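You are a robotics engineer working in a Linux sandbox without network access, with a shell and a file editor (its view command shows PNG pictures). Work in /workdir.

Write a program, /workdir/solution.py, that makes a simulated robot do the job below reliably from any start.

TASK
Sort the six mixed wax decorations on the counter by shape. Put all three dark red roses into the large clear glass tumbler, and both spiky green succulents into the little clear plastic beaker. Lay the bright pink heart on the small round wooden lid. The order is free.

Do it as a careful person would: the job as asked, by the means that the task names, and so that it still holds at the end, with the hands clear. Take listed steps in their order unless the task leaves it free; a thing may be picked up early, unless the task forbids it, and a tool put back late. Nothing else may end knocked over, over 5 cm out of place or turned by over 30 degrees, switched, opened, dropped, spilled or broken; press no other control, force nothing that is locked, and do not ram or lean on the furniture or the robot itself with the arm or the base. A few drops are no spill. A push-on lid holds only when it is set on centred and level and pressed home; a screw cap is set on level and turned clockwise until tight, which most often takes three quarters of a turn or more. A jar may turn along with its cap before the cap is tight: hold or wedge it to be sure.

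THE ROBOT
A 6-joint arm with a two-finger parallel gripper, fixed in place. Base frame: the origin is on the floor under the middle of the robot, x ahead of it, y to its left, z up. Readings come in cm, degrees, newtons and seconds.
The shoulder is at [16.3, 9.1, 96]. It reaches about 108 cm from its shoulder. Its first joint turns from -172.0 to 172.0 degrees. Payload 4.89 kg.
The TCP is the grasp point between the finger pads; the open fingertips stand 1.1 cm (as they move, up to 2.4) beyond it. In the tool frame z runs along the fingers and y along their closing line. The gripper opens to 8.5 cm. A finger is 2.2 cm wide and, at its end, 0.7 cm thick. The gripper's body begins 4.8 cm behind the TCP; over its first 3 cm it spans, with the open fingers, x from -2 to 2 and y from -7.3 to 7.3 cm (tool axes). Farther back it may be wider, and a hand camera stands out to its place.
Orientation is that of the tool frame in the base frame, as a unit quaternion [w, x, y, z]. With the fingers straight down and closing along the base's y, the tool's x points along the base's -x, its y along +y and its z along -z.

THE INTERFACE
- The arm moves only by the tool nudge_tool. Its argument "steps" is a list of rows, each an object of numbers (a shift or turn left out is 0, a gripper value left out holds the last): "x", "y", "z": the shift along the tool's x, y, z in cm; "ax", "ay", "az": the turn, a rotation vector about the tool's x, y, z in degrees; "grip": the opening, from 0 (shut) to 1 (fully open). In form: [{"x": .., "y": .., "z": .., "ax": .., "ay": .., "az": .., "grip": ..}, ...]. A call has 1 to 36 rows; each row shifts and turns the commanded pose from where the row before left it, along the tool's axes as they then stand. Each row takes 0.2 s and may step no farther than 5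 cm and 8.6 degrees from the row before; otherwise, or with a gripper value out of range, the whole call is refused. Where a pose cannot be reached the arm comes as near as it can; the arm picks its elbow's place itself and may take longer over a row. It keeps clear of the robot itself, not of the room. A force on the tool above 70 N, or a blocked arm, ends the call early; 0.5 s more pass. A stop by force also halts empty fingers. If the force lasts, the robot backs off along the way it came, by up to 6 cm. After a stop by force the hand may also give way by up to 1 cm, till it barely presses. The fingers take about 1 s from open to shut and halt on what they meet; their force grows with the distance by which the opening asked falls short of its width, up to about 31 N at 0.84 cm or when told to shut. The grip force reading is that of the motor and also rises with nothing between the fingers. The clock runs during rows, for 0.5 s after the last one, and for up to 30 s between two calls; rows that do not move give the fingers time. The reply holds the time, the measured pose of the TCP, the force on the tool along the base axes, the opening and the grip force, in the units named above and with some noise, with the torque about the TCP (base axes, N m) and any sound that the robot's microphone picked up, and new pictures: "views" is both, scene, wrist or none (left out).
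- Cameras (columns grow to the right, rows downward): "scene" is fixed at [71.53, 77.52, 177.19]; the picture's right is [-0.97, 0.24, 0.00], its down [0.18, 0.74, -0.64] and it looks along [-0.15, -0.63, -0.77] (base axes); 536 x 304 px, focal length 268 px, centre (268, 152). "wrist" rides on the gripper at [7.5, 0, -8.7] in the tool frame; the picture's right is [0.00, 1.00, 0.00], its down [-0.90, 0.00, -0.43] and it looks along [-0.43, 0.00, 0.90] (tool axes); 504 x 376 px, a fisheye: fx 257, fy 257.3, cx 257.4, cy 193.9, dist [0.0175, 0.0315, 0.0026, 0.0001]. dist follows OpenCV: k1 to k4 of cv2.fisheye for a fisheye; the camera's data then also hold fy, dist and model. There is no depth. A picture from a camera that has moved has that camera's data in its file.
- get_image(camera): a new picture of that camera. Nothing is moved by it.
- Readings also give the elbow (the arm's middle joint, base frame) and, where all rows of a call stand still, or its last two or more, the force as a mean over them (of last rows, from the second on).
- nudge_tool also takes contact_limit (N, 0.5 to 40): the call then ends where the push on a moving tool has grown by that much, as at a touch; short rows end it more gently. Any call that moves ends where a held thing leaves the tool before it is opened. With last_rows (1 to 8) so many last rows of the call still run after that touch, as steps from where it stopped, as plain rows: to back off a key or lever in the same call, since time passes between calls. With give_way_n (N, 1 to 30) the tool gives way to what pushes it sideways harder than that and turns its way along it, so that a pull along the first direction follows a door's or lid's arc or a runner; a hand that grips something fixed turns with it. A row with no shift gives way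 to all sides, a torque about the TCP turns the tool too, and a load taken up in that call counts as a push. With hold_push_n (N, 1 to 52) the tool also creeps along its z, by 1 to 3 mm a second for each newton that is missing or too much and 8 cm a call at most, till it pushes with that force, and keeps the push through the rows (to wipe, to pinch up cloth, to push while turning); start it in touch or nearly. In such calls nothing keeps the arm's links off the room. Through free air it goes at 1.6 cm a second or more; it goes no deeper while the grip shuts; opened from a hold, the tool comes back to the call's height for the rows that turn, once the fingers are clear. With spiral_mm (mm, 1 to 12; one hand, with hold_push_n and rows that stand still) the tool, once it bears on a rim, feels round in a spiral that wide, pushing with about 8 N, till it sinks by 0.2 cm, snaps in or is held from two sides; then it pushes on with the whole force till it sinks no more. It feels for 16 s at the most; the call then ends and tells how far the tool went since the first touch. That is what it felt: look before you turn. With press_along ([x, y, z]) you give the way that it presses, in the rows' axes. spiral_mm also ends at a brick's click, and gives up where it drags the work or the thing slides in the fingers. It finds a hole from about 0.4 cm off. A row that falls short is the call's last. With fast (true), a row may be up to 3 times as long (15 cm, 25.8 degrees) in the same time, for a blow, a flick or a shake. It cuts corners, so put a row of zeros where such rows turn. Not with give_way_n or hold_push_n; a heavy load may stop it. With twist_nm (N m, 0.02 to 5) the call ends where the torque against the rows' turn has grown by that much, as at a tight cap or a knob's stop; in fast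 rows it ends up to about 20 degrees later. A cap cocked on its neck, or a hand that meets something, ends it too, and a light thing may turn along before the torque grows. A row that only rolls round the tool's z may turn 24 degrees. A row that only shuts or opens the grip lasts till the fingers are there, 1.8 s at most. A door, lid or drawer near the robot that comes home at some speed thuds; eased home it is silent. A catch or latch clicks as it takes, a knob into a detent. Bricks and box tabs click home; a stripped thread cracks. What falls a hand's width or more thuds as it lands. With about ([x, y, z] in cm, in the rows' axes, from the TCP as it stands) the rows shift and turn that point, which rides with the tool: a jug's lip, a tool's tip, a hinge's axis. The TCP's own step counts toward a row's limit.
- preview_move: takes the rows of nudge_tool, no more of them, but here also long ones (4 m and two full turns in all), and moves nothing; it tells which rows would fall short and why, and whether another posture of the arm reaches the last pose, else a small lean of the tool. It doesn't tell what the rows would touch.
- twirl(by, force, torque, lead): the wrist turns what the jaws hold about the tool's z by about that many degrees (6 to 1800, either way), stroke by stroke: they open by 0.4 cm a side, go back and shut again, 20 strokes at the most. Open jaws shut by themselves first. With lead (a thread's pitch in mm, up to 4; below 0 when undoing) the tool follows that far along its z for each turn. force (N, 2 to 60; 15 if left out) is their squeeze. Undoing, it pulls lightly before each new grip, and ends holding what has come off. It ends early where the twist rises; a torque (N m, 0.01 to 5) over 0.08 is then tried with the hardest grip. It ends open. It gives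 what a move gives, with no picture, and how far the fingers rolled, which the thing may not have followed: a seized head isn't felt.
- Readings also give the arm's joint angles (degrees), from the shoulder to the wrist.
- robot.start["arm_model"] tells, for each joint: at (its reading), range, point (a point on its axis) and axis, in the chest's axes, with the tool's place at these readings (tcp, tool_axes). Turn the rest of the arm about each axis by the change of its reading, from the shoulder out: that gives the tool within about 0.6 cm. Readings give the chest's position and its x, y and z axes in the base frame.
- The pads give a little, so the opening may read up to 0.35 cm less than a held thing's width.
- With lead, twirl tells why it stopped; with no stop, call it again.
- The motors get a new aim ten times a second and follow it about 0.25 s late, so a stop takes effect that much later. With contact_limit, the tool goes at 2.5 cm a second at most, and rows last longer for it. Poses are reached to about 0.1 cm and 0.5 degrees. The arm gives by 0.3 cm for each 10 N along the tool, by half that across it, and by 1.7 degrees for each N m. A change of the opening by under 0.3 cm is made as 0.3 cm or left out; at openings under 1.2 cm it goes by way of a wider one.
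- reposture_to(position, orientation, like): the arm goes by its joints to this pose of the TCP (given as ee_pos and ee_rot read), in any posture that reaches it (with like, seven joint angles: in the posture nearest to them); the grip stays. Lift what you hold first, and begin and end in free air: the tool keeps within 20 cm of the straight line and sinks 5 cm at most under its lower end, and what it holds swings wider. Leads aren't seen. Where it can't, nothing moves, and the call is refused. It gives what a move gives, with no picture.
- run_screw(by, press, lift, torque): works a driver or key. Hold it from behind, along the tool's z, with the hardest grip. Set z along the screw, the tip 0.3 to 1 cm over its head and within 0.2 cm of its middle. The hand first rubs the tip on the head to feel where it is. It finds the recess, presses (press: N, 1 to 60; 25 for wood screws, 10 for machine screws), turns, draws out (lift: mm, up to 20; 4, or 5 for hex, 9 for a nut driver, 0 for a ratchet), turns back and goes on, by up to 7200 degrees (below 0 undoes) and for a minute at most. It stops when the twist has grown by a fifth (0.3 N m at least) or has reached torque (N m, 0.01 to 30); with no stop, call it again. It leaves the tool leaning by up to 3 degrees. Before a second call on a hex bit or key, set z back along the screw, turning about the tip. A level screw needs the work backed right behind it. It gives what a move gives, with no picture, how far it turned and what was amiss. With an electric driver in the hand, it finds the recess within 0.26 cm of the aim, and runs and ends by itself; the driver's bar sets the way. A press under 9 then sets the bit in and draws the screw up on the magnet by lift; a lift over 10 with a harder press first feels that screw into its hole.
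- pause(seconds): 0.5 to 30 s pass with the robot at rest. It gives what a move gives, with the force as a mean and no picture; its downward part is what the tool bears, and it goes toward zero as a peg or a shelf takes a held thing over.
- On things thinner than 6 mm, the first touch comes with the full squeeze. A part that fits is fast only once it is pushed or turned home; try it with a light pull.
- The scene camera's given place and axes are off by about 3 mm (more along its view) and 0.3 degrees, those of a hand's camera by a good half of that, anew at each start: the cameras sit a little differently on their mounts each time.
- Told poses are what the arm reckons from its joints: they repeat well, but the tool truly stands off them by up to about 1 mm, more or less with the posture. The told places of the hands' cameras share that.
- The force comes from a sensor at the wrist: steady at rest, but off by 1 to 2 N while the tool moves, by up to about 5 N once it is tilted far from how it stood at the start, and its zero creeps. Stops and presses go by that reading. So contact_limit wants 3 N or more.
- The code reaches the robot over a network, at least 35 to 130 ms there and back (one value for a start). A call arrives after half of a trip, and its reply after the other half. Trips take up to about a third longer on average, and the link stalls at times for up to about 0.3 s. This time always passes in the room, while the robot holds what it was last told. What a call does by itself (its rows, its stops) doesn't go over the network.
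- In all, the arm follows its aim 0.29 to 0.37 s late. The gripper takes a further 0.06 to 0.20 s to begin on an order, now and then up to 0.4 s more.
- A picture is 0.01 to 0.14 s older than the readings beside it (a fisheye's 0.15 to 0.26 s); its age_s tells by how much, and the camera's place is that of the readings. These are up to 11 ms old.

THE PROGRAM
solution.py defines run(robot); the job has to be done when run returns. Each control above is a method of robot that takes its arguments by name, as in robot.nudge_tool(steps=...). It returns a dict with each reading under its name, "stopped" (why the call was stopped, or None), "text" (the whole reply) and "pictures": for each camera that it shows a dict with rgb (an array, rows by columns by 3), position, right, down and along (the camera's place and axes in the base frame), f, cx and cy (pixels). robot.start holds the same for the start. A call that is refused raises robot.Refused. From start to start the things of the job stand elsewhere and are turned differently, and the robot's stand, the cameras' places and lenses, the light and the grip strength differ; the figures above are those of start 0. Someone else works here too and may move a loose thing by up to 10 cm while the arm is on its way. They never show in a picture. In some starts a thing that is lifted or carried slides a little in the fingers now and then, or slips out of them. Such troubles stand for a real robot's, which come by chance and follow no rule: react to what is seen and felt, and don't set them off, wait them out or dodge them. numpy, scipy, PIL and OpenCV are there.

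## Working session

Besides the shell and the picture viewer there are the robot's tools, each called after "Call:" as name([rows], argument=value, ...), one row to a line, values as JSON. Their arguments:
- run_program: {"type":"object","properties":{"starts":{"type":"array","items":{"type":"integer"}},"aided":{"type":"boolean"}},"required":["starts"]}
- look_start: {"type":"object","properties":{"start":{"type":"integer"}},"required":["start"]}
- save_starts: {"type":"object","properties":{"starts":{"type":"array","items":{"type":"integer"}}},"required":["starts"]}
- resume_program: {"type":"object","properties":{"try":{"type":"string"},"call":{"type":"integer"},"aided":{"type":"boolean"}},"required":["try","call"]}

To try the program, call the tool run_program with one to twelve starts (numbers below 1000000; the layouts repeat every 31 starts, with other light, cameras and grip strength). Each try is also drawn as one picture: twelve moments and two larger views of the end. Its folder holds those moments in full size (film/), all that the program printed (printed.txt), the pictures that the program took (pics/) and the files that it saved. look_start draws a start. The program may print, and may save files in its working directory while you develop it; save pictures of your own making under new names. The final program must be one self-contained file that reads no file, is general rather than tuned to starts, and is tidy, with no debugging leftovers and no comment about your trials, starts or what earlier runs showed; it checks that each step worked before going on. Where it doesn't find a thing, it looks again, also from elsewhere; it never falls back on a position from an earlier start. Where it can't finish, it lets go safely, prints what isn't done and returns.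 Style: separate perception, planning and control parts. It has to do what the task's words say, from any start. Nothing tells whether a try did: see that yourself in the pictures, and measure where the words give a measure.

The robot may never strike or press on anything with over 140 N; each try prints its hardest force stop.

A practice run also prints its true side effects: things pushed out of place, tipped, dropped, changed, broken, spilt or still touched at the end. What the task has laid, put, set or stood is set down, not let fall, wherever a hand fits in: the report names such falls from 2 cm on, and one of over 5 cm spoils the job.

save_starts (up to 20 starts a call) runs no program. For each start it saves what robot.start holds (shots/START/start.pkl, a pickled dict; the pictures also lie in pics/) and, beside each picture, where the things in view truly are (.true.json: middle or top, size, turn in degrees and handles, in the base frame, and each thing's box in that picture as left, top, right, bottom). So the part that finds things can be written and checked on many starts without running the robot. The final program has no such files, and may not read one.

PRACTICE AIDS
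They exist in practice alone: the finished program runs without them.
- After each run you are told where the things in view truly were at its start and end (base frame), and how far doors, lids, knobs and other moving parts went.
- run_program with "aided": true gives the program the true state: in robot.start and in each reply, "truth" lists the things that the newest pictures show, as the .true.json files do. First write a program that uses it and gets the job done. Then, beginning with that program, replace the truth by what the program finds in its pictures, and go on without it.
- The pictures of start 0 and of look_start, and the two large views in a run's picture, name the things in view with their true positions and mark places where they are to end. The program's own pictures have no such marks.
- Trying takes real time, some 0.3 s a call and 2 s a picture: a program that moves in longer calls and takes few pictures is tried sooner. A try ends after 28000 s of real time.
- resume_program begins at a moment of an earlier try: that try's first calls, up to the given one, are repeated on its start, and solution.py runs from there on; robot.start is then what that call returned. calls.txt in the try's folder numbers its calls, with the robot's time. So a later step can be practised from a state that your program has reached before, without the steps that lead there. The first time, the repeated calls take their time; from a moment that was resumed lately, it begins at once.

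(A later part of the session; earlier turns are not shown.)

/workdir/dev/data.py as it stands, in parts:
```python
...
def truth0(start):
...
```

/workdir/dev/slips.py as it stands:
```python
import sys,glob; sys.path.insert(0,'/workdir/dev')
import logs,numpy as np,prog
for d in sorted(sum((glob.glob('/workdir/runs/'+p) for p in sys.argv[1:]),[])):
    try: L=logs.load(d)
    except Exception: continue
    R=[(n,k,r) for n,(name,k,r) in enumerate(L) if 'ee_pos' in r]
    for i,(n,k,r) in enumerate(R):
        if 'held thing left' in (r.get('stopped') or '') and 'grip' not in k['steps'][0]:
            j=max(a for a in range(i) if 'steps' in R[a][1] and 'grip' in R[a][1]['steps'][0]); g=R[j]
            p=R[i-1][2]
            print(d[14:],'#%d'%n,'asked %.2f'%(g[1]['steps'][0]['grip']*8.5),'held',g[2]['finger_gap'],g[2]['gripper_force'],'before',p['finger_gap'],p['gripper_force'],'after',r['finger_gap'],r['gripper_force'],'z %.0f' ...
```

```bash
cd /workdir && sed -n 420,800p dev/prog.py
```

```text
        if not alike:
            return None
        matches.append(min(alike, key=lambda seen: distance(seen.place, piece.place)))
    rays = matches[0].middle - first.origin, matches[1].middle - second.origin
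    shares = np.linalg.lstsq(np.c_[rays[0], -rays[1]], second.origin - first.origin, rcond=None)[0]
    point, other = first.origin + shares[0] * rays[0], second.origin + shares[1] * rays[1]
    if np.linalg.norm(point - other) > 0.6 or distance(point, piece.place) > 5:
        return None
    return point, max(seen.width for seen in matches)


def mount_error(scene, first, second):
    """The hand camera's offset in the tool frame, from two views of the pieces with the hand turned between."""
    shifts = [a.place - b.place for a in scene.pieces_in(first) for b in scene.pieces_in(second)
              if distance(a.place, b.place) < 1.2]
    turned = (first.hand.axes - second.hand.axes)[:2, :2]
    if len(shifts) < 2 or abs(np.linalg.det(turned)) < 0.5:
        return np.zeros(3)
    return np.append(np.linalg.solve(turned, np.median(shifts, axis=0)), 0.0)


# ======================================================================================================
# Planning
# ======================================================================================================

TRAVEL_HEIGHT = 15.0    # of the TCP over the counter: the fingers pass over the wicks, the wrist under the shelf
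SURVEY_HEIGHT = 28.0
LOOK_HEIGHT = 5.5       # of the fingertips over a piece's base, for the last look at it
PICK_SLACK = 1.0        # by how much the fingers open wider than a piece to take it
LET_GO_SLACK = 0.5      # by how much they open to let it go
TWISTS = range(-170, 151, 10)   # as far as the last joint allows


@dataclass(frozen=True)
class Pose:
    """A pose of the TCP. With no twist the fingers close across the line from the robot and the camera is on the
    robot's side; lean tips the fingers away from the camera, about their closing line."""
    place: np.ndarray
    z: float
    twist: float = 0.0
    lean: float = 0.0

    @property
    def position(self):
        return np.append(self.place, self.z)

    @property
    def yaw(self):
        return bearing(self.place) + self.twist

    @property
    def axes(self):
        return Rotation.from_euler("ZY", (self.yaw, 180 - self.lean), degrees=True).as_matrix()

    def locate(self, points):
        """Points of the tool frame in the base frame."""
        return self.position + points @ self.axes.T

    def toward(self, other, share):
        """The pose that lies this share of the way to another."""
        pairs = zip(vars(self).values(), vars(other).values())
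        return Pose(*(mine + share * (theirs - mine) for mine, theirs in pairs))


def in_reach(pose):
    along = pose.axes[:, 2]
    wrist = pose.position - TOOL_LENGTH * along - SHOULDER
    swing = np.degrees(np.arctan2(wrist[1], wrist[0]) - np.arcsin(min(1.0, WRIST_ASIDE / np.hypot(*wrist[:2]))))
    aside = np.append(heading(swing + 90), 0.0)
    link = np.cross(along, aside)
    return np.linalg.norm(wrist - WRIST_LINK * link / np.linalg.norm(link) - WRIST_ASIDE * aside) <= ARM_SPAN


def leaned_to_reach(pose):
    """The pose with no more added lean than the arm needs to get there; None if no lean helps."""
    leaned = (replace(pose, lean=lean) for lean in np.arange(pose.lean, 55, 1.5))
    return next(filter(in_reach, leaned), None)


def tip_drop(gap, lean):
    """How far the lowest corner of the fingertips lies under the TCP."""
    return tip_length(gap) * np.cos(np.radians(lean)) + FINGER_HALF_WIDTH * abs(np.sin(np.radians(lean)))


@dataclass(frozen=True)
class Descent:
    """A straight way down for the fingertips, around a place."""
    place: np.ndarray
    gap: float
    twist: float
    lean: float
    merit: float = 0.0

    @property
    def across(self):
        """The level direction at right angles to the fingers' closing line."""
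        return heading(bearing(self.place) + self.twist)

    def at(self, z):
        """The pose that has the lowest corner of the fingertips at height z."""
        ahead = tip_length(self.gap) * np.sin(np.radians(self.lean)) * self.across
        return Pose(self.place - ahead, z + tip_drop(self.gap, self.lean), self.twist, self.lean)


def places_around(hub, offsets):
    """Places at (outward, leftward) offsets from `hub`, as seen from the robot."""
    return [hub + out * heading(bearing(hub)) + left * heading(bearing(hub) + 90) for out, left in offsets]


def vantage(scene, target, hub):
    """A high pose from which the hand camera sees `target`. It keeps to the robot's side of `hub`, a place on the
    counter's front half, because a shelf overhangs the back."""
    away = min(max(distance(target, SHOULDER) - 8, 42), distance(hub, SHOULDER) - 6)
    lean = np.degrees(np.arctan2(distance(target, SHOULDER) - away + 9, SURVEY_HEIGHT + 6)) - 15
    return Pose(SHOULDER[:2] + away * heading(bearing(target)), scene.counter + SURVEY_HEIGHT, 0, np.clip(lean, 5, 35))


def obstacles_near(scene, place):
    """(place, radius, top) of everything but the piece at `place` and the thing that it lies in or on."""
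    rounds = [(scene.place_of(thing), thing.radius + 0.7, scene.top_of(thing) + thing.sticks_out) for thing in ROUNDS
              if scene.place_of(thing) is not None and not scene.is_over(thing, place)]
    return rounds + [(piece.place, piece.width / 2, piece.base + PIECE_HEIGHT) for piece in scene.pieces
                     if distance(piece.place, place) > 1.5]


def clearance(points, obstacles):
    """The least room, on the level, between some points and the obstacles."""
    rooms = [np.linalg.norm(points[points[:, 2] < top + 0.3, :2] - place, axis=1) - radius
             for place, radius, top in obstacles]
    return min((room.min() for room in rooms if len(room)), default=np.inf)


def hollow_things(scene, but=None):
    """(place, radius, top) of the things that a piece could fall into or be hidden behind."""
    return [(scene.place_of(thing), thing.radius, scene.top_of(thing)) for thing in ROUNDS
            if thing.floor and thing is not but and scene.place_of(thing) is not None]


def sight_room(scene, piece, pose):
    """By how much the hand camera's view of a piece passes clear of the hollow things; below 0 it is hidden."""
    line = np.linspace(pose.locate(HAND_CAMERA), piece.middle, 30)
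    return clearance(line, hollow_things(scene)) - piece.width / 3


def plan_lookouts(scene, piece):
    """Two poses side by side above a piece, with as free a view of it as can be had."""
    def pair(twist):
        over = Pose(piece.place, scene.counter + TRAVEL_HEIGHT, twist)
        return [replace(over, place=over.locate((0, aside, 0))[:2]) for aside in (-4.5, 4.5)]

    def merit(poses):
        poses = [leaned_to_reach(pose) for pose in poses]
        if not all(poses):
            return -np.inf
        return min(1.0, *(sight_room(scene, piece, pose) for pose in poses)) - 0.002 * abs(poses[0].twist)

    return max(map(pair, TWISTS), key=merit)


def plan_descent(scene, place, low, high, gap, leans=(0,), shunned=()):
    """The twist and lean with the most room for taking the fingertips from the height `high` down to `low`, or None
    if the place is out of reach. `shunned` holds twists that have failed."""
    obstacles, options = obstacles_near(scene, place), []
    for twist, lean in product(TWISTS, leans):
        top = leaned_to_reach(Pose(place, high + tip_length(gap), twist, lean))
        if top is None or leaned_to_reach(replace(top, z=scene.counter + TRAVEL_HEIGHT)) is None:
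            continue
        descent = Descent(place, gap, twist, top.lean)
        room = clearance(descent.at(low).locate(hand_points(gap)), obstacles)
        merit = min(room, 1.2) + 2 * min(room - 0.3, 0) - 0.003 * abs(twist) - 0.05 * abs(top.lean)
        merit -= sum(abs(wrap(2 * (twist - failed))) < 70 for failed in shunned)
        options.append(replace(descent, merit=merit))
    return max(options, key=lambda descent: descent.merit, default=None)


def plan_pick(scene, piece, shunned):
    return plan_descent(scene, piece.place, piece.base, piece.base + LOOK_HEIGHT, piece.width + PICK_SLACK,
                        (0, 15, -15), shunned)


class Stages(NamedTuple):
    """Heights of the fingertips on their way down to a container."""
    clear: float
    last_look: float
    let_go: float


def stages_at(scene, home, lean=0.0):
    """The fingers go into the glass until their knuckles are just over its rim. The beaker is too narrow for them,
    so they stop just over its rim. On the lid, the piece goes down until it is felt to rest."""
    top = scene.top_of(home)
    if home is GLASS:
        return Stages(top + 1.2, top - 0.5, top - KNUCKLE_BEHIND_TIP + 0.3 + np.sin(np.radians(lean)))
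    if home is BEAKER:
        return Stages(top + 1.2, top + 0.25, top + 0.25)
    return Stages(top + 3.0, top + 1.2, top - 0.6)


def plan_delivery(scene, home, gap, already_there):
    """The way down to a container, or None; in the glass it shifts from piece to piece to spread them out."""
    stages, wide = stages_at(scene, home), gap + LET_GO_SLACK
    descent = plan_descent(scene, scene.place_of(home), stages.let_go, stages.clear, wide)
    if descent and home is GLASS and descent.lean < 3:
        chord = np.sqrt(max((GLASS.radius - 0.4) ** 2 - (wide / 2 + FINGER_THICKNESS) ** 2, 0))
        aside = max(chord - FINGER_HALF_WIDTH, 0) * (1, -1, 0)[already_there % 3]
        descent = replace(descent, place=descent.place + aside * descent.across)
    return descent and replace(descent, gap=gap)


def plan_route(scene, start, goal, home):
    """The places to pass so that a piece is not carried over a hollow thing where it does not belong.
    Of two ways round, the one toward the back of the counter is preferred to the one along its edge."""
    hollows = hollow_things(scene, but=home)

    def room(*stops):
        way = np.vstack([np.linspace(*leg, 30) for leg in zip((start, *stops), (*stops, goal))])
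        return min([np.linalg.norm(way - place, axis=1).min() - radius for place, radius, _ in hollows] + [3.5])

    def merit(stop):
        return room(stop) - 0.1 * (distance(start, stop) + distance(stop, goal)) + 0.03 * distance(stop, SHOULDER)

    stops = [place + (radius + 5) * heading(angle) for place, radius, _ in hollows for angle in range(0, 360, 30)]
    stops = [stop for stop in stops
             if room(stop) > room() + 0.5 and in_reach(Pose(stop, scene.counter + TRAVEL_HEIGHT, 0, 15))]
    return [max(stops, key=merit)] if stops else []


# ======================================================================================================
# Control
# ======================================================================================================

class Setback(Exception):
    """A step did not work."""


class Blocked(Setback):
    """The arm did not get to a pose."""


class Dropped(Setback):
    """The piece has left the fingers."""


class Arm:
    GAP_STEP = 0.31     # the least change of the opening that the gripper makes
    LEAST_GAP = 1.25    # narrower than any piece
    SQUEEZE = 0.33      # asking this much less than a piece's width holds the wax without crushing it
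    FIRM_HOLD = 10.0
    HARD_HOLD = 25.0    # a harder pinch squeezes a piece out
    TOUCH = 3.0
    MOST_ROWS = 36

    def __init__(self, robot):
        self.robot = robot
        self.reading = robot.start
        self.asked_gap = self.gap
        self.carrying = False
        self.mount_error = np.zeros(3)

    @property
    def position(self):
        return np.array(self.reading["ee_pos"], float)

    @property
    def axes(self):
        w, x, y, z = self.reading["ee_rot"]
        return Rotation.from_quat((x, y, z, w)).as_matrix()

    @property
    def gap(self):
        return float(self.reading["finger_gap"])

    @property
    def pose(self):
        (_, closing, along), place = self.axes.T, self.position[:2]
        yaw = np.degrees(np.arctan2(-closing[0], closing[1]))
        lean = np.degrees(np.arctan2(along[:2] @ heading(yaw), -along[2]))
        return Pose(place, self.position[2], wrap(yaw - bearing(place)), lean)

    @property
    def tip_height(self):
        return self.position[2] - tip_drop(self.gap, self.pose.lean)

    def view_of(self, picture):
        return View(picture, Hand(self.position, self.axes, self.gap, self.carrying), self.mount_error)

    def look(self):
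        return self.view_of(self.robot.get_image(camera="wrist")["pictures"]["wrist"])

    # ----- moving

    def _rows_to(self, goal, step):
        """Rows of at most `step` cm along a straight line, and a few at rest for the arm to settle."""
        start, position, axes = self.pose, self.position, self.axes
        turn = (abs(bearing(goal.place) - bearing(start.place)) + abs(goal.twist - start.twist)
                + abs(goal.lean - start.lean))
        count = int(max(np.linalg.norm(goal.position - position) / step, turn / 6)) + 1
        rows = []
        for index in range(1, count + 1):
            pose = start.toward(goal, index / count)
            shift = axes.T @ (pose.position - position)
            rotation = Rotation.from_matrix(axes.T @ pose.axes).as_rotvec(degrees=True)
            rows.append(dict(zip(("x", "y", "z", "ax", "ay", "az"), map(float, (*shift, *rotation)))))
            position, axes = pose.position, pose.axes
        return rows + [{}] * 3

    def _run(self, rows, **options):
        """Runs rows; True if none was cut short."""
        for first in range(0, len(rows), self.MOST_ROWS):
            self.reading = self.robot.nudge_tool(steps=rows[first:first + self.MOST_ROWS], **options)
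            stopped = self.reading["stopped"]
            if self.carrying:
                self._keep_hold()
            if stopped:
                return False
        return True

    def move(self, goal, tolerance=0.5):
        """Goes straight to a pose through free air."""
        for _ in range(3):
            finished = self._run(self._rows_to(goal, 4.0))
            error = np.linalg.norm(goal.position - self.position)
            if not finished and np.linalg.norm(self.reading["contact_force"]) > 10:
                raise Blocked("the arm met something on its way")
            if finished and error <= tolerance:
                return
        if error > 1.0:
            raise Blocked("the arm fell short of a pose")

    def feel_toward(self, goal, step):
        """Goes slowly toward a pose; True if a touch stopped it on the way."""
        return not self._run(self._rows_to(goal, step), contact_limit=self.TOUCH)

    def _move_leaning(self, goal):
        self.move(leaned_to_reach(goal) or goal)

    def rise(self, z):
        """Draws straight up to a height, unless the hand is there already."""
        if self.position[2] < z - 0.5:
            self._move_leaning(replace(self.pose, z=z))

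    def travel(self, goal, z):
        """Goes to a pose above the height z, or to that height over a lower pose. The hand climbs and sinks
        at the high end of its way, which is near the robot and clear of the shelf."""
        self.rise(z)
        if self.position[2] > z + 1 >= goal.z:
            self.move(replace(self.pose, z=z))
        if self.position[2] <= z + 1:
            self._move_leaning(replace(goal, z=z))
        if goal.z > z + 1:
            self._move_leaning(goal)

    # ----- gripping

    def set_gap(self, gap):
        self.asked_gap = min(gap, FULL_GAP)
        self.reading = self.robot.nudge_tool(steps=[{"grip": self.asked_gap / FULL_GAP}])
        if abs(self.gap - self.asked_gap) > 0.2 and not self._squeezes():
            self.reading = self.robot.pause(seconds=1.0)

    def _squeezes(self):
        return self.reading["gripper_force"] > 1.5 and self.gap > self.asked_gap + 0.06

    def _close_a_step(self):
        """False if the fingers are already closer than any piece is wide."""
        if self.asked_gap - self.GAP_STEP < self.LEAST_GAP:
            return False
        self.set_gap(self.asked_gap - self.GAP_STEP)
        return True

    def pinch(self, width):
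        """Closes in small steps on a piece of about that width and holds it lightly."""
        self.set_gap(width + self.GAP_STEP)
        while not self._squeezes():
            if not self._close_a_step():
                raise Setback("the fingers closed on nothing")
        width, force = self.gap, self.reading["gripper_force"]
        if force > self.HARD_HOLD or (force < self.FIRM_HOLD and width - self.asked_gap < self.SQUEEZE - 0.08):
            self.set_gap(self.asked_gap + self.GAP_STEP)
            self.set_gap(width - self.SQUEEZE)
        if not self._squeezes():
```

```bash
cd /workdir && sed -n 800,1200p dev/prog.py
```

```text
        if not self._squeezes():
            raise Setback("the piece slid out of the pinch")
        self.carrying = True

    def _keep_hold(self):
        """Takes up the slack if the piece has slid to a narrower part; raises if it is gone."""
        if not (self._squeezes() or self._close_a_step() and self._squeezes()):
            self.carrying = False
            raise Dropped("the piece slipped out of the fingers")

    def release(self, gap):
        self.carrying = False
        self.set_gap(gap)


# ======================================================================================================
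# The job
# ======================================================================================================

class Sorter:
    USUAL_COUNTER_HEIGHT = 91.0     # serves until the fingers have felt the true height
    SURVEY = ((0, 0), (0, -24), (0, 24))
    WIDER_SURVEY = ((-14, -16), (14, -14), (14, 14), (0, -40), (-14, 14), (0, 38))
    SPARE_ATTEMPTS = 7              # for each kind of piece

    def __init__(self, robot):
        self.robot = robot
        self.arm = Arm(robot)
        self.scene = Scene(self.USUAL_COUNTER_HEIGHT)
        self.hub = None             # where the pieces lay at first; the searches are laid out around it
        self.stowed = Counter()     # pieces that have gone into the glass or the beaker
        self.attempts = Counter()
        self.failed_twists = {kind: [] for kind in KINDS}
        self.drop_sites = []
        self.last_pick = None

    @property
    def travel_z(self):
        return self.scene.counter + TRAVEL_HEIGHT

    def travel(self, goal):
        self.arm.travel(goal, self.travel_z)

    # ----- looking

    def first_views(self):
        """The pictures of the start, then new ones with the hand turned where it is."""
        pictures, start = self.robot.start["pictures"], self.arm.pose
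        yield self.arm.view_of(pictures["wrist"])
        yield View(pictures["scene"])
        for twist in (0, -60, 60):
            with suppress(Blocked):
                self.arm.move(replace(start, twist=twist, lean=25))
            yield self.arm.look()
            yield View(self.robot.get_image(camera="scene")["pictures"]["scene"])

    def find_hub(self):
        for view in self.first_views():
            place = find_trivet(view, self.scene.counter)
            if place is not None:
                return place
        raise Setback("the decorations were not found")

    def look_from(self, pose):
        with suppress(Blocked):
            self.travel(pose)
        return self.arm.look()

    def look_at(self, target):
        """A high view toward `target`; the round things in it are noted."""
        view = self.look_from(vantage(self.scene, target, self.hub))
        self.scene.note_rounds(view)
        return view

    def look_round(self, place, twist):
        """Two low views of a place, from its left and its right."""
        place = SHOULDER[:2] + min(distance(place, SHOULDER), 80) * heading(bearing(place))
        return [self.look_from(Pose(place, self.travel_z, side * twist)) for side in (1, -1)]

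    def search(self, thing, first=()):
        """Looks from one place after another until a round thing is recognised."""
        targets = [*first, *places_around(self.hub, self.WIDER_SURVEY + self.SURVEY)]
        tried = []
        while self.scene.place_of(thing) is None and targets:
            hint = self.scene.rounds.get(thing)
            promising = hint and hint.score > 0.8 * thing.sure and all(distance(hint.place, t) > 5 for t in tried)
            tried.append(hint.place if promising else targets.pop(0))
            self.look_at(tried[-1])

    def further_views(self):
        """Views for finding a missing piece: first where one was lost, then all over the counter."""
        for site in self.drop_sites[:2]:
            yield self.look_at(site)
            yield from self.look_round(site, 90)
        if self.scene.place_of(LID) is not None:
            yield from self.look_round(self.scene.place_of(LID), 30)
        for target in places_around(self.hub, self.WIDER_SURVEY):
            yield self.look_at(target)

    def is_all_accounted_for(self):
        found = self.stowed + Counter(piece.kind for piece in self.scene.pieces)
        return all(found[kind] >= kind.count for kind in KINDS)

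    def survey(self):
        """Finds everything anew, looking farther afield while any piece is unaccounted for."""
        self.arm.rise(self.travel_z)
        self.arm.set_gap(FULL_GAP)
        self.scene = Scene(self.scene.counter, self.scene.heart_is_laid)
        views = [self.look_at(target) for target in places_around(self.hub, self.SURVEY)]
        for kind in KINDS:
            self.search(kind.home)
        for view in views:
            self.scene.note_pieces(view)
        more = self.further_views()
        while not self.is_all_accounted_for() and (view := next(more, None)):
            self.scene.note_pieces(view)

    def calibrate(self):
        views = self.look_round(self.hub, 45)
        self.arm.mount_error = mount_error(self.scene, *views)
        for view in views:
            view.origin -= view.hand.axes @ self.arm.mount_error
            self.scene.note_pieces(view)

    # ----- picking up

    def next_piece(self):
        """The piece with the most room around it. Roses wait for the heart, which a toppled rose would resemble,
        and small roses go first, as there is room to set them aside in the glass."""
        waiting = [piece for piece in self.scene.loose if self.scene.place_of(piece.kind.home) is not None
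                   and self.attempts[piece.kind] < piece.kind.count + self.SPARE_ATTEMPTS]
        if any(piece.kind is HEART for piece in waiting):
            waiting = [piece for piece in waiting if piece.kind is not ROSE]

        def merit(piece):
            descent = plan_pick(self.scene, piece, self.failed_twists[piece.kind])
            return descent.merit - 0.6 * piece.width * (piece.kind is ROSE) if descent else -np.inf
        return max(waiting, key=merit, default=None)

    def plan_pick(self, piece):
        descent = plan_pick(self.scene, piece, self.failed_twists[piece.kind])
        if descent is None:
            raise Setback(f"a {piece.kind.name} lies out of reach")
        return descent

    def is_hidden(self, piece):
        """Whether a container would block the last look at a piece."""
        return sight_room(self.scene, piece, self.plan_pick(piece).at(piece.base + LOOK_HEIGHT)) < 0

    def gauge(self, piece):
        """Measures a piece from two places; it may have landed on something higher than the counter."""
        views = [self.look_from(pose) for pose in plan_lookouts(self.scene, piece)]
        measured = triangulate(self.scene, piece, *views)
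        if measured:
            middle, piece.width = measured
            piece.place = middle[:2]
            if middle[2] > piece.middle[2] + 1.0:
                piece.base = middle[2] - PIECE_MIDDLE
                self.scene.ledges.append((piece.place, piece.base))

    def hover_over(self, piece):
        """Brings the open fingers low over a piece; returns the piece as last seen, and the way down to it."""
        for _ in range(3):
            descent = self.plan_pick(piece)
            pose = descent.at(piece.base + LOOK_HEIGHT)
            self.travel(pose)
            self.arm.set_gap(descent.gap)
            if self.arm.feel_toward(pose, 1.0):
                self.failed_twists[piece.kind].append(descent.twist)
                raise Setback(f"the hand met something over a {piece.kind.name}")
            seen = piece if self.is_hidden(piece) else self.find_again(piece)
            if distance(seen.place, piece.place) < 0.8 and seen.width < piece.width + 0.3:
                return seen, replace(descent, place=seen.place, gap=self.arm.gap)
            piece = seen
        raise Setback(f"a {piece.kind.name} could not be pinpointed")

    def find_again(self, piece):
        """The piece as seen from where the hand is."""
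        self.scene.pieces.remove(piece)
        for seen in self.scene.note_pieces(self.arm.look()):
            if distance(seen.place, piece.place) < 2.0 and seen in self.scene.loose:
                return seen
        raise Setback(f"a {piece.kind.name} is no longer where it was")

    def pick(self, piece):
        """Takes a piece at its foot, where it is widest: the fingertips first feel for the surface."""
        if piece.base < self.scene.top_of(TRIVET) - 0.5 or self.is_hidden(piece):
            self.gauge(piece)
        piece, descent = self.hover_over(piece)
        self.arm.move(descent.at(piece.base + LOOK_HEIGHT), tolerance=0.15)
        touched = (self.arm.feel_toward(descent.at(piece.base + 0.4), 0.25)
                   or self.arm.feel_toward(descent.at(piece.base - 1.2), 0.1))
        surface = self.arm.tip_height
        try:
            if not touched or surface > piece.base + 0.45:
                raise Setback(f"the fingertips did not reach the surface beside a {piece.kind.name}")
            self.arm.move(replace(descent, gap=piece.width).at(surface + 0.08), tolerance=0.07)
            self.arm.pinch(piece.width)
        except Setback:
            self.failed_twists[piece.kind].append(descent.twist)
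            self.arm.release(descent.gap)
            raise
        if self.last_pick is None and self.scene.is_over(TRIVET, piece.place, -2.5):
            self.scene.counter = surface - TRIVET.height
        self.last_pick = descent.at(surface)
        self.failed_twists[piece.kind].clear()
        self.scene.pieces.remove(piece)
        if piece.kind is HEART:
            self.scene.heart_is_laid = False
        return piece

    # ----- putting down

    def carry(self, goal, home):
        for stop in plan_route(self.scene, self.arm.pose.place, goal.place, home):
            self.travel(Pose(stop, self.travel_z))
        self.travel(goal)

    def plan_delivery(self, kind):
        if self.scene.place_of(kind.home) is None:
            raise Setback(f"the {kind.home.name} was not found")
        descent = plan_delivery(self.scene, kind.home, self.arm.gap, self.stowed[kind])
        if descent is None:
            raise Setback(f"the {kind.home.name} is out of reach")
        return descent

    def find_below(self, home):
        """Notes the exact place of a container; True if it is below the hand, False if it has been moved."""
        expected = self.scene.place_of(home)
        score, place = pinpoint_round(self.arm.look(), home, self.scene.counter, expected, 12, 0.6)
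        if score < home.sure_below:
            del self.scene.rounds[home]
            self.search(home, places_around(expected, ((0, 0), (-8, 10), (-8, -10))))
            return False
        self.scene.rounds[home] = Sighting(1.0, place)
        return distance(place, expected) < 1.5

    def lower(self, descent, home, watch):
        """Lowers the piece in stages, with `watch` looking at the container after each; False if the piece is not
        to be let go."""
        stages = stages_at(self.scene, home, descent.lean)

        def is_still_there():
            return not watch or is_at(self.arm.look(), home, self.scene.counter, self.scene.place_of(home))

        if self.arm.feel_toward(descent.at(stages.clear), 1.0) or not is_still_there():
            return False
        self.arm.move(descent.at(stages.clear), tolerance=0.12)
        self.arm.feel_toward(descent.at(stages.last_look), 0.25)
        if self.arm.tip_height > stages.last_look + 0.8 or not is_still_there():
            return False
        if home is GLASS:
            self.arm.feel_toward(descent.at(stages.let_go), 0.25)
        elif home is LID:
            if not self.arm.feel_toward(descent.at(stages.let_go), 0.1):
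                return False
            self.arm.move(replace(self.arm.pose, z=self.arm.position[2] + 0.08))
        return True

    def draw_back(self, descent, home):
        self.arm.move(descent.at(max(stages_at(self.scene, home).clear, self.arm.tip_height)))
        self.arm.rise(self.travel_z)

    def deliver(self, kind):
        """Brings the piece in the fingers to where it belongs, following the container if that has been moved.
        The close looks show little of it, so a second full view that finds it in the same place overrules them."""
        home, doubted = kind.home, []
        for _ in range(6):
            self.carry(self.plan_delivery(kind).at(stages_at(self.scene, home).clear), home)
            if not self.find_below(home):
                continue
            descent, place = self.plan_delivery(kind), self.scene.place_of(home)
            arrived = self.lower(descent, home, watch=all(distance(place, earlier) > 0.4 for earlier in doubted))
            if arrived:
                self.arm.release(self.arm.gap + LET_GO_SLACK * (2 if home is LID else 1))
            self.draw_back(descent, home)
            if arrived:
                return self.confirm_delivery(kind)
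            doubted.append(place)
        raise Setback(f"a {kind.name} could not be brought to the {home.name}")

    def confirm_delivery(self, kind):
        view = self.arm.look()
        self.scene.note_pieces(view)
        if not any(blob.red == kind.red and self.scene.shows_at(view, blob, kind.home) for blob in find_blobs(view)):
            raise Dropped(f"the {kind.name} is not seen at the {kind.home.name}")

    def put_back(self):
        """Sets the piece in the fingers down where it came from, or else right below the hand."""
        with suppress(Setback):
            self.carry(self.last_pick, None)
        with suppress(Setback):
            if self.arm.carrying:
                self.arm.feel_toward(replace(self.arm.pose, z=self.scene.counter + 1.5), 0.2)
        self.arm.release(self.arm.gap + PICK_SLACK)

    # ----- the whole

    def sort_piece(self, piece):
        """True if the piece has been brought to where it belongs."""
        kind = piece.kind
        self.attempts[kind] += 1
        try:
            kind = self.pick(piece).kind
            self.deliver(kind)
        except Setback as setback:
            print(f"Setback: {setback}.")
            if isinstance(setback, Dropped):
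                self.drop_sites.insert(0, self.arm.pose.place)
            if self.arm.carrying:
                self.put_back()
            return False
        if kind is HEART:
            self.scene.heart_is_laid = True
        else:
            self.stowed[kind] += 1
        return True

    def sort_all(self):
        """Surveys the counter anew after each setback, and once more when all seems to be done."""
        self.hub = self.find_hub()
        self.survey()
        self.calibrate()
        while piece := self.next_piece():
            if not self.sort_piece(piece) or not self.next_piece():
                self.survey()

    def stand_clear(self):
        if self.arm.carrying:
            self.put_back()
        self.arm.rise(self.travel_z)

    def report(self):
        loose = Counter(piece.kind for piece in self.scene.loose)
        done = self.stowed + Counter(piece.kind for piece in self.scene.pieces) - loose
        left = {kind: max(kind.count - done[kind], loose[kind]) for kind in KINDS}
        for kind in KINDS:
            if left[kind]:
                print(f"Not done: {left[kind]} of {kind.count} {kind.name}(s) not known to be at the {kind.home.name}.")
        if not any(left.values()):
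            print("All six decorations are sorted.")


def run(robot):
    sorter = Sorter(robot)
    for step in (sorter.sort_all, sorter.stand_clear):
        try:
            step()
        except (Setback, robot.Refused) as trouble:
            print(f"Stopped: {trouble}.")
    sorter.report()
```

```bash
cd /workdir; cat dev/t21.py; cat dev/data.py; ls shots | head -50; ls runs
```

```text
import sys,time; sys.path.insert(0,'/workdir/dev')
import numpy as np, data, prog, prog_v4
N={'candle glass':'GLASS','plastic beaker':'BEAKER','wooden candle lid':'LID','number two cork trivet':'TRIVET'}
def scene(m,st):
    S=m.Scene(91.0)
    for (name,size),t in data.truth0(st).items():
        c=np.array(t['centre'][:2])
        if name in N: S.rounds[getattr(m,N[name])]=m.Sighting(1.0,c)
        elif 'tin' in name: S.rounds[m.WICK_TIN]=m.Sighting(1.0,c)
        elif name.startswith('wax ') and name[4:] in('rose','succulent','heart'):
            S.pieces.append(m.Piece(getattr(m,name[4:].upper()),c,92.0,max(size[:2]) if 'heart' not in name else 2.5,-1,20))
    return S
ch=0;tot=0;T=0
for st in range(31):
    A,B=scene(prog,st),scene(prog_v4,st)
    for a,b in zip(A.pieces,B.pieces):
        t=time.time(); x=prog.plan_pick(A,a,()); T+=time.time()-t
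        y=prog_v4.plan_pick(B,b,()); tot+=1
        if (x.twist,x.lean)!=(y.twist,y.lean): ch+=1; print(st,a.kind.name,x.twist,x.lean,round(x.merit,2),'was',y.twist,y.lean,round(y.merit,2))
print(ch,tot,T/tot)
import pickle, glob, json, numpy as np
def truth0(start):
    T={}
    for i in (start%31,start%31+31):
        for c in ('scene','wrist'):
            try:
                for t in json.load(open(f'/workdir/shots/{i}/pics/000_{c}.true.json'))['things']:
                    if 'size' in t and t['centre'][2]<120: T[(t['name'],tuple(t['size']))]=t
            except FileNotFoundError: pass
    return T
def views(pattern='/workdir/runs/009_start*'):
    for d in sorted(glob.glob(pattern),key=lambda s:int(s.split('start')[-1])):
        st=int(d.split('start')[-1]); L=pickle.load(open(d+'/log.pkl','rb'))
        K=truth0(st)
        for tag,r in L:
            for t in r.get('truth') or []:
                if 'size' in t and t['centre'][2]<120 and t['name'] not in [k[0] for k in K if k[0]!='wax rose' and k[0]!='wax succulent']: K.setdefault((t['name'],tuple(t['size'])),t)
        for tag,r in L:
            for t in r.get('truth') or []:
                if 'size' in t and t['centre'][2]<120: K[(t['name'],tuple(t['size']))]=t
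            if 'wrist' in r.get('pictures',{}): yield st,tag,r,list(K.values())
0
1
10
11
12
13
14
15
16
17
18
19
2
20
21
22
23
24
25
26
27
28
29
3
30
31
32
33
34
35
36
37
38
39
4
5
6
7
8
9
003_start0
004_start0
005_start0
006_start0
007_start0
007_start1
008_start0
009_start1
009_start10
009_start13
009_start16
009_start17
009_start2
009_start21
009_start30
009_start4
009_start6
009_start8
009_start9
010_start1
011_start1
012_start10
012_start17
012_start21
012_start28
012_start5
012_start8
013_start5
014_start12
014_start13
014_start16
014_start17
014_start3
014_start30
014_start5
014_start6
014_start8
014_start9
015_start62
015_start64
015_start66
015_start69
015_start73
015_start76
015_start77
015_start80
015_start81
015_start82
015_start84
015_start85
016_start1
016_start14
016_start24
016_start25
016_start26
016_start29
017_start0
017_start1
017_start14
017_start24
017_start25
017_start26
017_start27
017_start29
018_start0
018_start1
018_start25
018_start26
018_start29
019_start100
019_start101
019_start102
019_start103
019_start114
019_start120
019_start121
019_start95
019_start96
019_start97
019_start98
019_start99
020_start1003
020_start1004
020_start1005
020_start1006
020_start1007
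020_start1008
020_start1009
020_start1010
020_start1011
020_start1012
020_start1014
020_start1015
021_start1011
022_start1011
023_start1011
```

```bash
cd /workdir && python3 dev/slips.py '0*' 2>&1 | tail -60; cat dev/build.sh; cat dev/wrap.py
```

```text
Traceback (most recent call last):
  File "/workdir/dev/slips.py", line 6, in <module>
    R=[(n,k,r) for n,(name,k,r) in enumerate(L) if 'ee_pos' in r]
                     ^^^^^^^^^^
ValueError: not enough values to unpack (expected 3, got 2)
#!/bin/bash
# build.sh dev|final
cd /workdir
if [ "$1" = final ]; then cp dev/prog.py solution.py; else cat dev/prog.py dev/wrap.py > solution.py; fi
python3 -m py_compile solution.py && rm -rf __pycache__ && echo built $1


# ---------------- development wrapper (logging only) ----------------
import pickle as _pickle, traceback as _tb
_run = run
class _Proxy:
    def __init__(s, robot):
        s._r = robot; s.start = robot.start; s.Refused = robot.Refused; s.log = [('start', {}, dict(robot.start))]; s.n = 0
    def __getattr__(s, name):
        f = getattr(s._r, name)
        def g(**k):
            rep = f(**k); s.n += 1
            d = dict(rep); d['pictures'] = {c: {a: b for a, b in p.items() if a != 'rgb'} for c, p in (rep.get('pictures') or {}).items()}
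            if name != 'get_image': d.pop('truth', None)
            s.log.append((name, k, d))
            return rep
        return g
_OUT = []
def _say(*a):
    _OUT.append(' '.join(str(np.round(x, 2)) if isinstance(x, (np.ndarray, float)) else str(x) for x in a))
def _trace(cls, name, show):
    f = getattr(cls, name)
    def g(self, *a, **k):
        try: out = f(self, *a, **k)
        except Exception as e:
            _say('#%d' % _P.n, name, 'RAISED', repr(e)); raise
        _say('#%d' % _P.n, name, *show(self, a, out)); return out
    setattr(cls, name, g)
def _st(a): return ('t', a.reading['time'], 'at', a.position, 'tw %.0f ln %.0f' % (a.pose.twist, a.pose.lean), 'gap', a.gap, 'gf', a.reading['gripper_force'], 'F', a.reading.get('mean force', a.reading['contact_force']))
_trace(Sorter, 'find_hub', lambda s, a, o: (o,))
_trace(Sorter, 'look_at', lambda s, a, o: (a[0], {t.name: (round(v.score, 2), v.place.round(1).tolist()) for t, v in s.scene.rounds.items()}))
_trace(Sorter, 'survey', lambda s, a, o: ([(p.kind.name[:3], p.place.round(1).tolist(), round(float(p.width), 1), round(float(p.lightness), 2)) for p in s.scene.pieces], {k.name: v for k, v in s.stowed.items()}))
_trace(Sorter, 'gauge', lambda s, a, o: (a[0].place, float(a[0].base), float(a[0].width), *_st(s.arm)))
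_trace(Sorter, 'is_hidden', lambda s, a, o: (o,))
_trace(Sorter, 'calibrate', lambda s, a, o: (s.arm.mount_error,))
_trace(Sorter, 'hover_over', lambda s, a, o: (o[0].kind.name, o[0].place, o[0].width, 'merit', float(o[1].merit), 'light', float(o[0].lightness)))
_trace(Sorter, 'pick', lambda s, a, o: (o.kind.name, 'counter', float(s.scene.counter), 'tip', s.arm.tip_height, *_st(s.arm)))
_trace(Sorter, 'lower', lambda s, a, o: (a[1].name, o, 'tip', s.arm.tip_height))
_trace(Sorter, 'find_below', lambda s, a, o: (a[0].name, o, s.scene.place_of(a[0]), *_st(s.arm)))
_trace(Sorter, 'deliver', lambda s, a, o: (a[0].name, *_st(s.arm)))
_trace(Arm, 'feel_toward', lambda s, a, o: (o, 'goal z', float(a[0].z), *_st(s)))
_trace(Arm, 'set_gap', lambda s, a, o: (float(a[0]), '->', s.gap, s.reading['gripper_force'], 'Fz', s.reading['contact_force'][2]))
_pp = pinpoint_round
def pinpoint_round(view, thing, counter, expected, *a):
    o = _pp(view, thing, counter, expected, *a)
    _say('#%d' % _P.n, 'pinpoint', thing.name, 'score', o.score, 'off', distance(o.place, expected), o.place); return o
_tr = triangulate
def triangulate(*a):
    o = _tr(*a); _say('#%d' % _P.n, 'triangulate', o); return o
_pr = plan_route
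def plan_route(*a):
    o = _pr(*a)
    if o: _say('#%d' % _P.n, 'route', a[1], o[0], a[2])
    return o
def run(robot):
    global _P
    _P = _Proxy(robot); _OUT.clear()
    try: _run(_P)
    except Exception: print(_tb.format_exc())
    finally:
        open('trace.txt', 'w').write('\n'.join(_OUT) + '\n')
        _pickle.dump(_P.log, open('log.pkl', 'wb'))
```

```bash
cd /workdir && python3 dev/slips.py '01[4-9]_*' '02[12]_*' 2>&1 | cut -c1-220 | tail -40; cat > dev/t27.py <<'E'
import sys; sys.path.insert(0,'/workdir/dev')
import numpy as np, data
T=data.truth0(0)
for k,t in T.items(): print(k,t['centre'],t.get('turn'))
def seg(p,a,b):
    s=np.clip((p-a)@(b-a)/((b-a)@(b-a)),0,1); return np.linalg.norm(p-a-s*(b-a))
for st in range(31):
    T=data.truth0(st)
    get=lambda n:[np.array(t['centre'][:2]) for k,t in T.items() if n in k[0]]
    h,l,tr=get('heart'),get('lid'),get('trivet')
    if not h: h=tr
    if not l or not h: print(st,'missing'); continue
    row=[]
    for k,t in T.items():
        if k[0].startswith('wax ') and k[0][4:] in('rose','succulent','heart') or 'lid' in k[0] or 'trivet' in k[0]: continue
        d=seg(np.array(t['centre'][:2]),h[0],l[0]); 
        if d<20: row.append((k[0][-12:],round(d,1),round(np.linalg.norm(np.array(t['centre'][:2])-l[0]),1)))
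    print(st,round(np.linalg.norm(h[0]-l[0]),1),row)
E
python3 dev/t27.py
```

```text
014_start12 #75 asked 2.75 held 3.04 19.0 before 3.04 19.0 after 2.73 0.0 z 106 dt 1.9 way 0 row 6: / 6 thud
014_start12 #149 asked 2.06 held 2.31 6.8 before 2.31 6.4 after 2.03 0.1 z 106 dt 4.2 way 28 row 8: / 13 thud
014_start13 #53 asked 2.86 held 3.19 18.2 before 3.19 17.6 after 2.75 0.1 z 106 dt 3.9 way 21 row 7: / 9 thud
014_start13 #124 asked 3.01 held 3.23 18.0 before 3.23 17.5 after 2.96 0.0 z 106 dt 5.9 way 9 row 17 / 20 
015_start64 #52 asked 3.03 held 4.0 0.0 before 3.23 36.6 after 3.07 0.2 z 98 dt 2.4 way 0 row 2: / 6 
015_start64 #102 asked 2.87 held 3.2 18.5 before 3.2 18.5 after 2.85 0.1 z 106 dt 1.2 way 0 row 5: / 6 
015_start84 #75 asked 3.18 held 3.4 33.2 before 3.4 33.2 after 3.21 0.0 z 98 dt 0.9 way 0 row 2: / 6 
015_start84 #98 asked 3.18 held 3.35 32.3 before 3.35 32.3 after 3.4 15.1 z 98 dt 0.8 way 0 row 1: / 6 
016_start1 #159 asked 2.90 held 3.08 12.0 before 3.08 12.0 after 2.84 0.1 z 106 dt 1.7 way 0 row 7: / 7 thud
016_start14 #205 asked 2.03 held 2.43 18.5 before 2.43 18.5 after 2.0 0.0 z 106 dt 1.6 way 0 row 7: / 7 thud
017_start14 #194 asked 2.04 held 2.37 17.1 before 2.32 17.1 after 2.03 0.0 z 106 dt 12.2 way 40 row 10 / 15 thud
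017_start25 #85 asked 2.79 held 3.12 18.1 before 3.12 18.1 after 2.68 0.3 z 106 dt 1.3 way 0 row 5: / 6 
017_start26 #139 asked 2.87 held 3.13 17.5 before 3.13 17.5 after 2.84 0.0 z 106 dt 7.6 way 5 row 24 / 24 thud
017_start29 #65 asked 3.06 held 3.29 18.4 before 3.29 19.1 after 3.04 0.1 z 106 dt 3.3 way 12 row 4: / 15 
017_start29 #89 asked 3.07 held 3.29 18.7 before 3.29 18.5 after 3.04 0.0 z 106 dt 5.3 way 8 row 14 / 14 thud
018_start29 #25 asked 3.07 held 3.36 18.9 before 3.36 18.9 after 2.99 0.0 z 106 dt 1.3 way 0 row 5: / 6 
018_start29 #151 asked 1.90 held 2.23 12.2 before 2.23 13.0 after 1.89 0.1 z 106 dt 4.5 way 25 row 7: / 10 thud
019_start101 #120 asked 2.04 held 2.31 4.7 before 2.31 4.7 after 2.07 0.0 z 106 dt 1.9 way 0 row 6: / 6 thud
019_start102 #74 asked 2.37 held 2.49 24.9 before 2.49 24.9 after 2.35 0.0 z 100 dt 1.1 way 0 row 2: / 6 
019_start120 #80 asked 3.12 held 3.33 23.4 before 3.33 23.4 after 3.55 0.6 z 106 dt 1.8 way 0 row 6: / 6 thud
019_start120 #161 asked 2.05 held 2.21 21.7 before 2.21 21.7 after 2.05 0.0 z 98 dt 0.8 way 0 row 1: / 6 
019_start121 #154 asked 2.44 held 2.77 11.9 before 2.77 12.4 after 2.33 0.1 z 106 dt 3.6 way 16 row 5: / 15 thud
022_start1011 #27 asked 2.08 held 2.28 17.0 before 2.28 17.5 after 2.28 0.9 z 106 dt 4.2 way 11 row 10 / 11 thud
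('wax rose', (3.0, 3.0, 2.1)) [51.7, 25.8, 93.0] None
('candle glass', (8.0, 7.8, 9.1)) [60.0, 5.8, 95.6] None
('wax rose', (2.4, 2.4, 2.0)) [52.8, 18.8, 93.0] None
('wax rose', (2.4, 2.4, 1.8)) [58.1, 30.6, 92.9] None
('wax succulent', (3.4, 3.4, 2.4)) [57.3, 24.7, 93.2] None
('plastic beaker', (5.4, 5.4, 6.3)) [83.1, 8.9, 94.2] None
('wax succulent', (3.3, 3.3, 2.3)) [58.0, 18.9, 93.1] None
('wax heart', (2.5, 2.5, 1.4)) [51.5, 31.0, 92.7] None
('wooden candle lid', (8.4, 8.4, 1.5)) [77.9, 47.6, 91.7] None
('number two cork trivet', (19.0, 19.0, 1.0)) [56.0, 25.0, 91.5] None
0 31.2 []
1 27.1 []
2 42.8 []
3 21.7 []
4 32.5 []
5 23.9 [('astic beaker', np.float64(16.3), np.float64(17.3))]
6 39.1 []
7 21.7 [('astic beaker', np.float64(16.6), np.float64(28.8))]
8 21.5 []
9 19.2 []
10 26.8 []
11 28.7 []
12 42.9 []
13 13.8 []
14 25.0 []
15 19.9 []
16 17.5 []
17 12.2 []
18 22.9 []
19 11.6 []
20 31.9 []
21 27.1 []
22 17.6 []
23 34.3 []
24 13.6 []
25 23.4 []
26 13.1 []
27 26.0 []
28 31.9 [('astic beaker', np.float64(18.1), np.float64(49.3))]
29 17.9 []
30 35.1 []
```

```bash
cd /workdir && dev/build.sh final && cmp dev/prog.py solution.py && grep -n -i -E "truth|open\(|pickle|trial|start [0-9]" solution.py
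```

```text
built final
```

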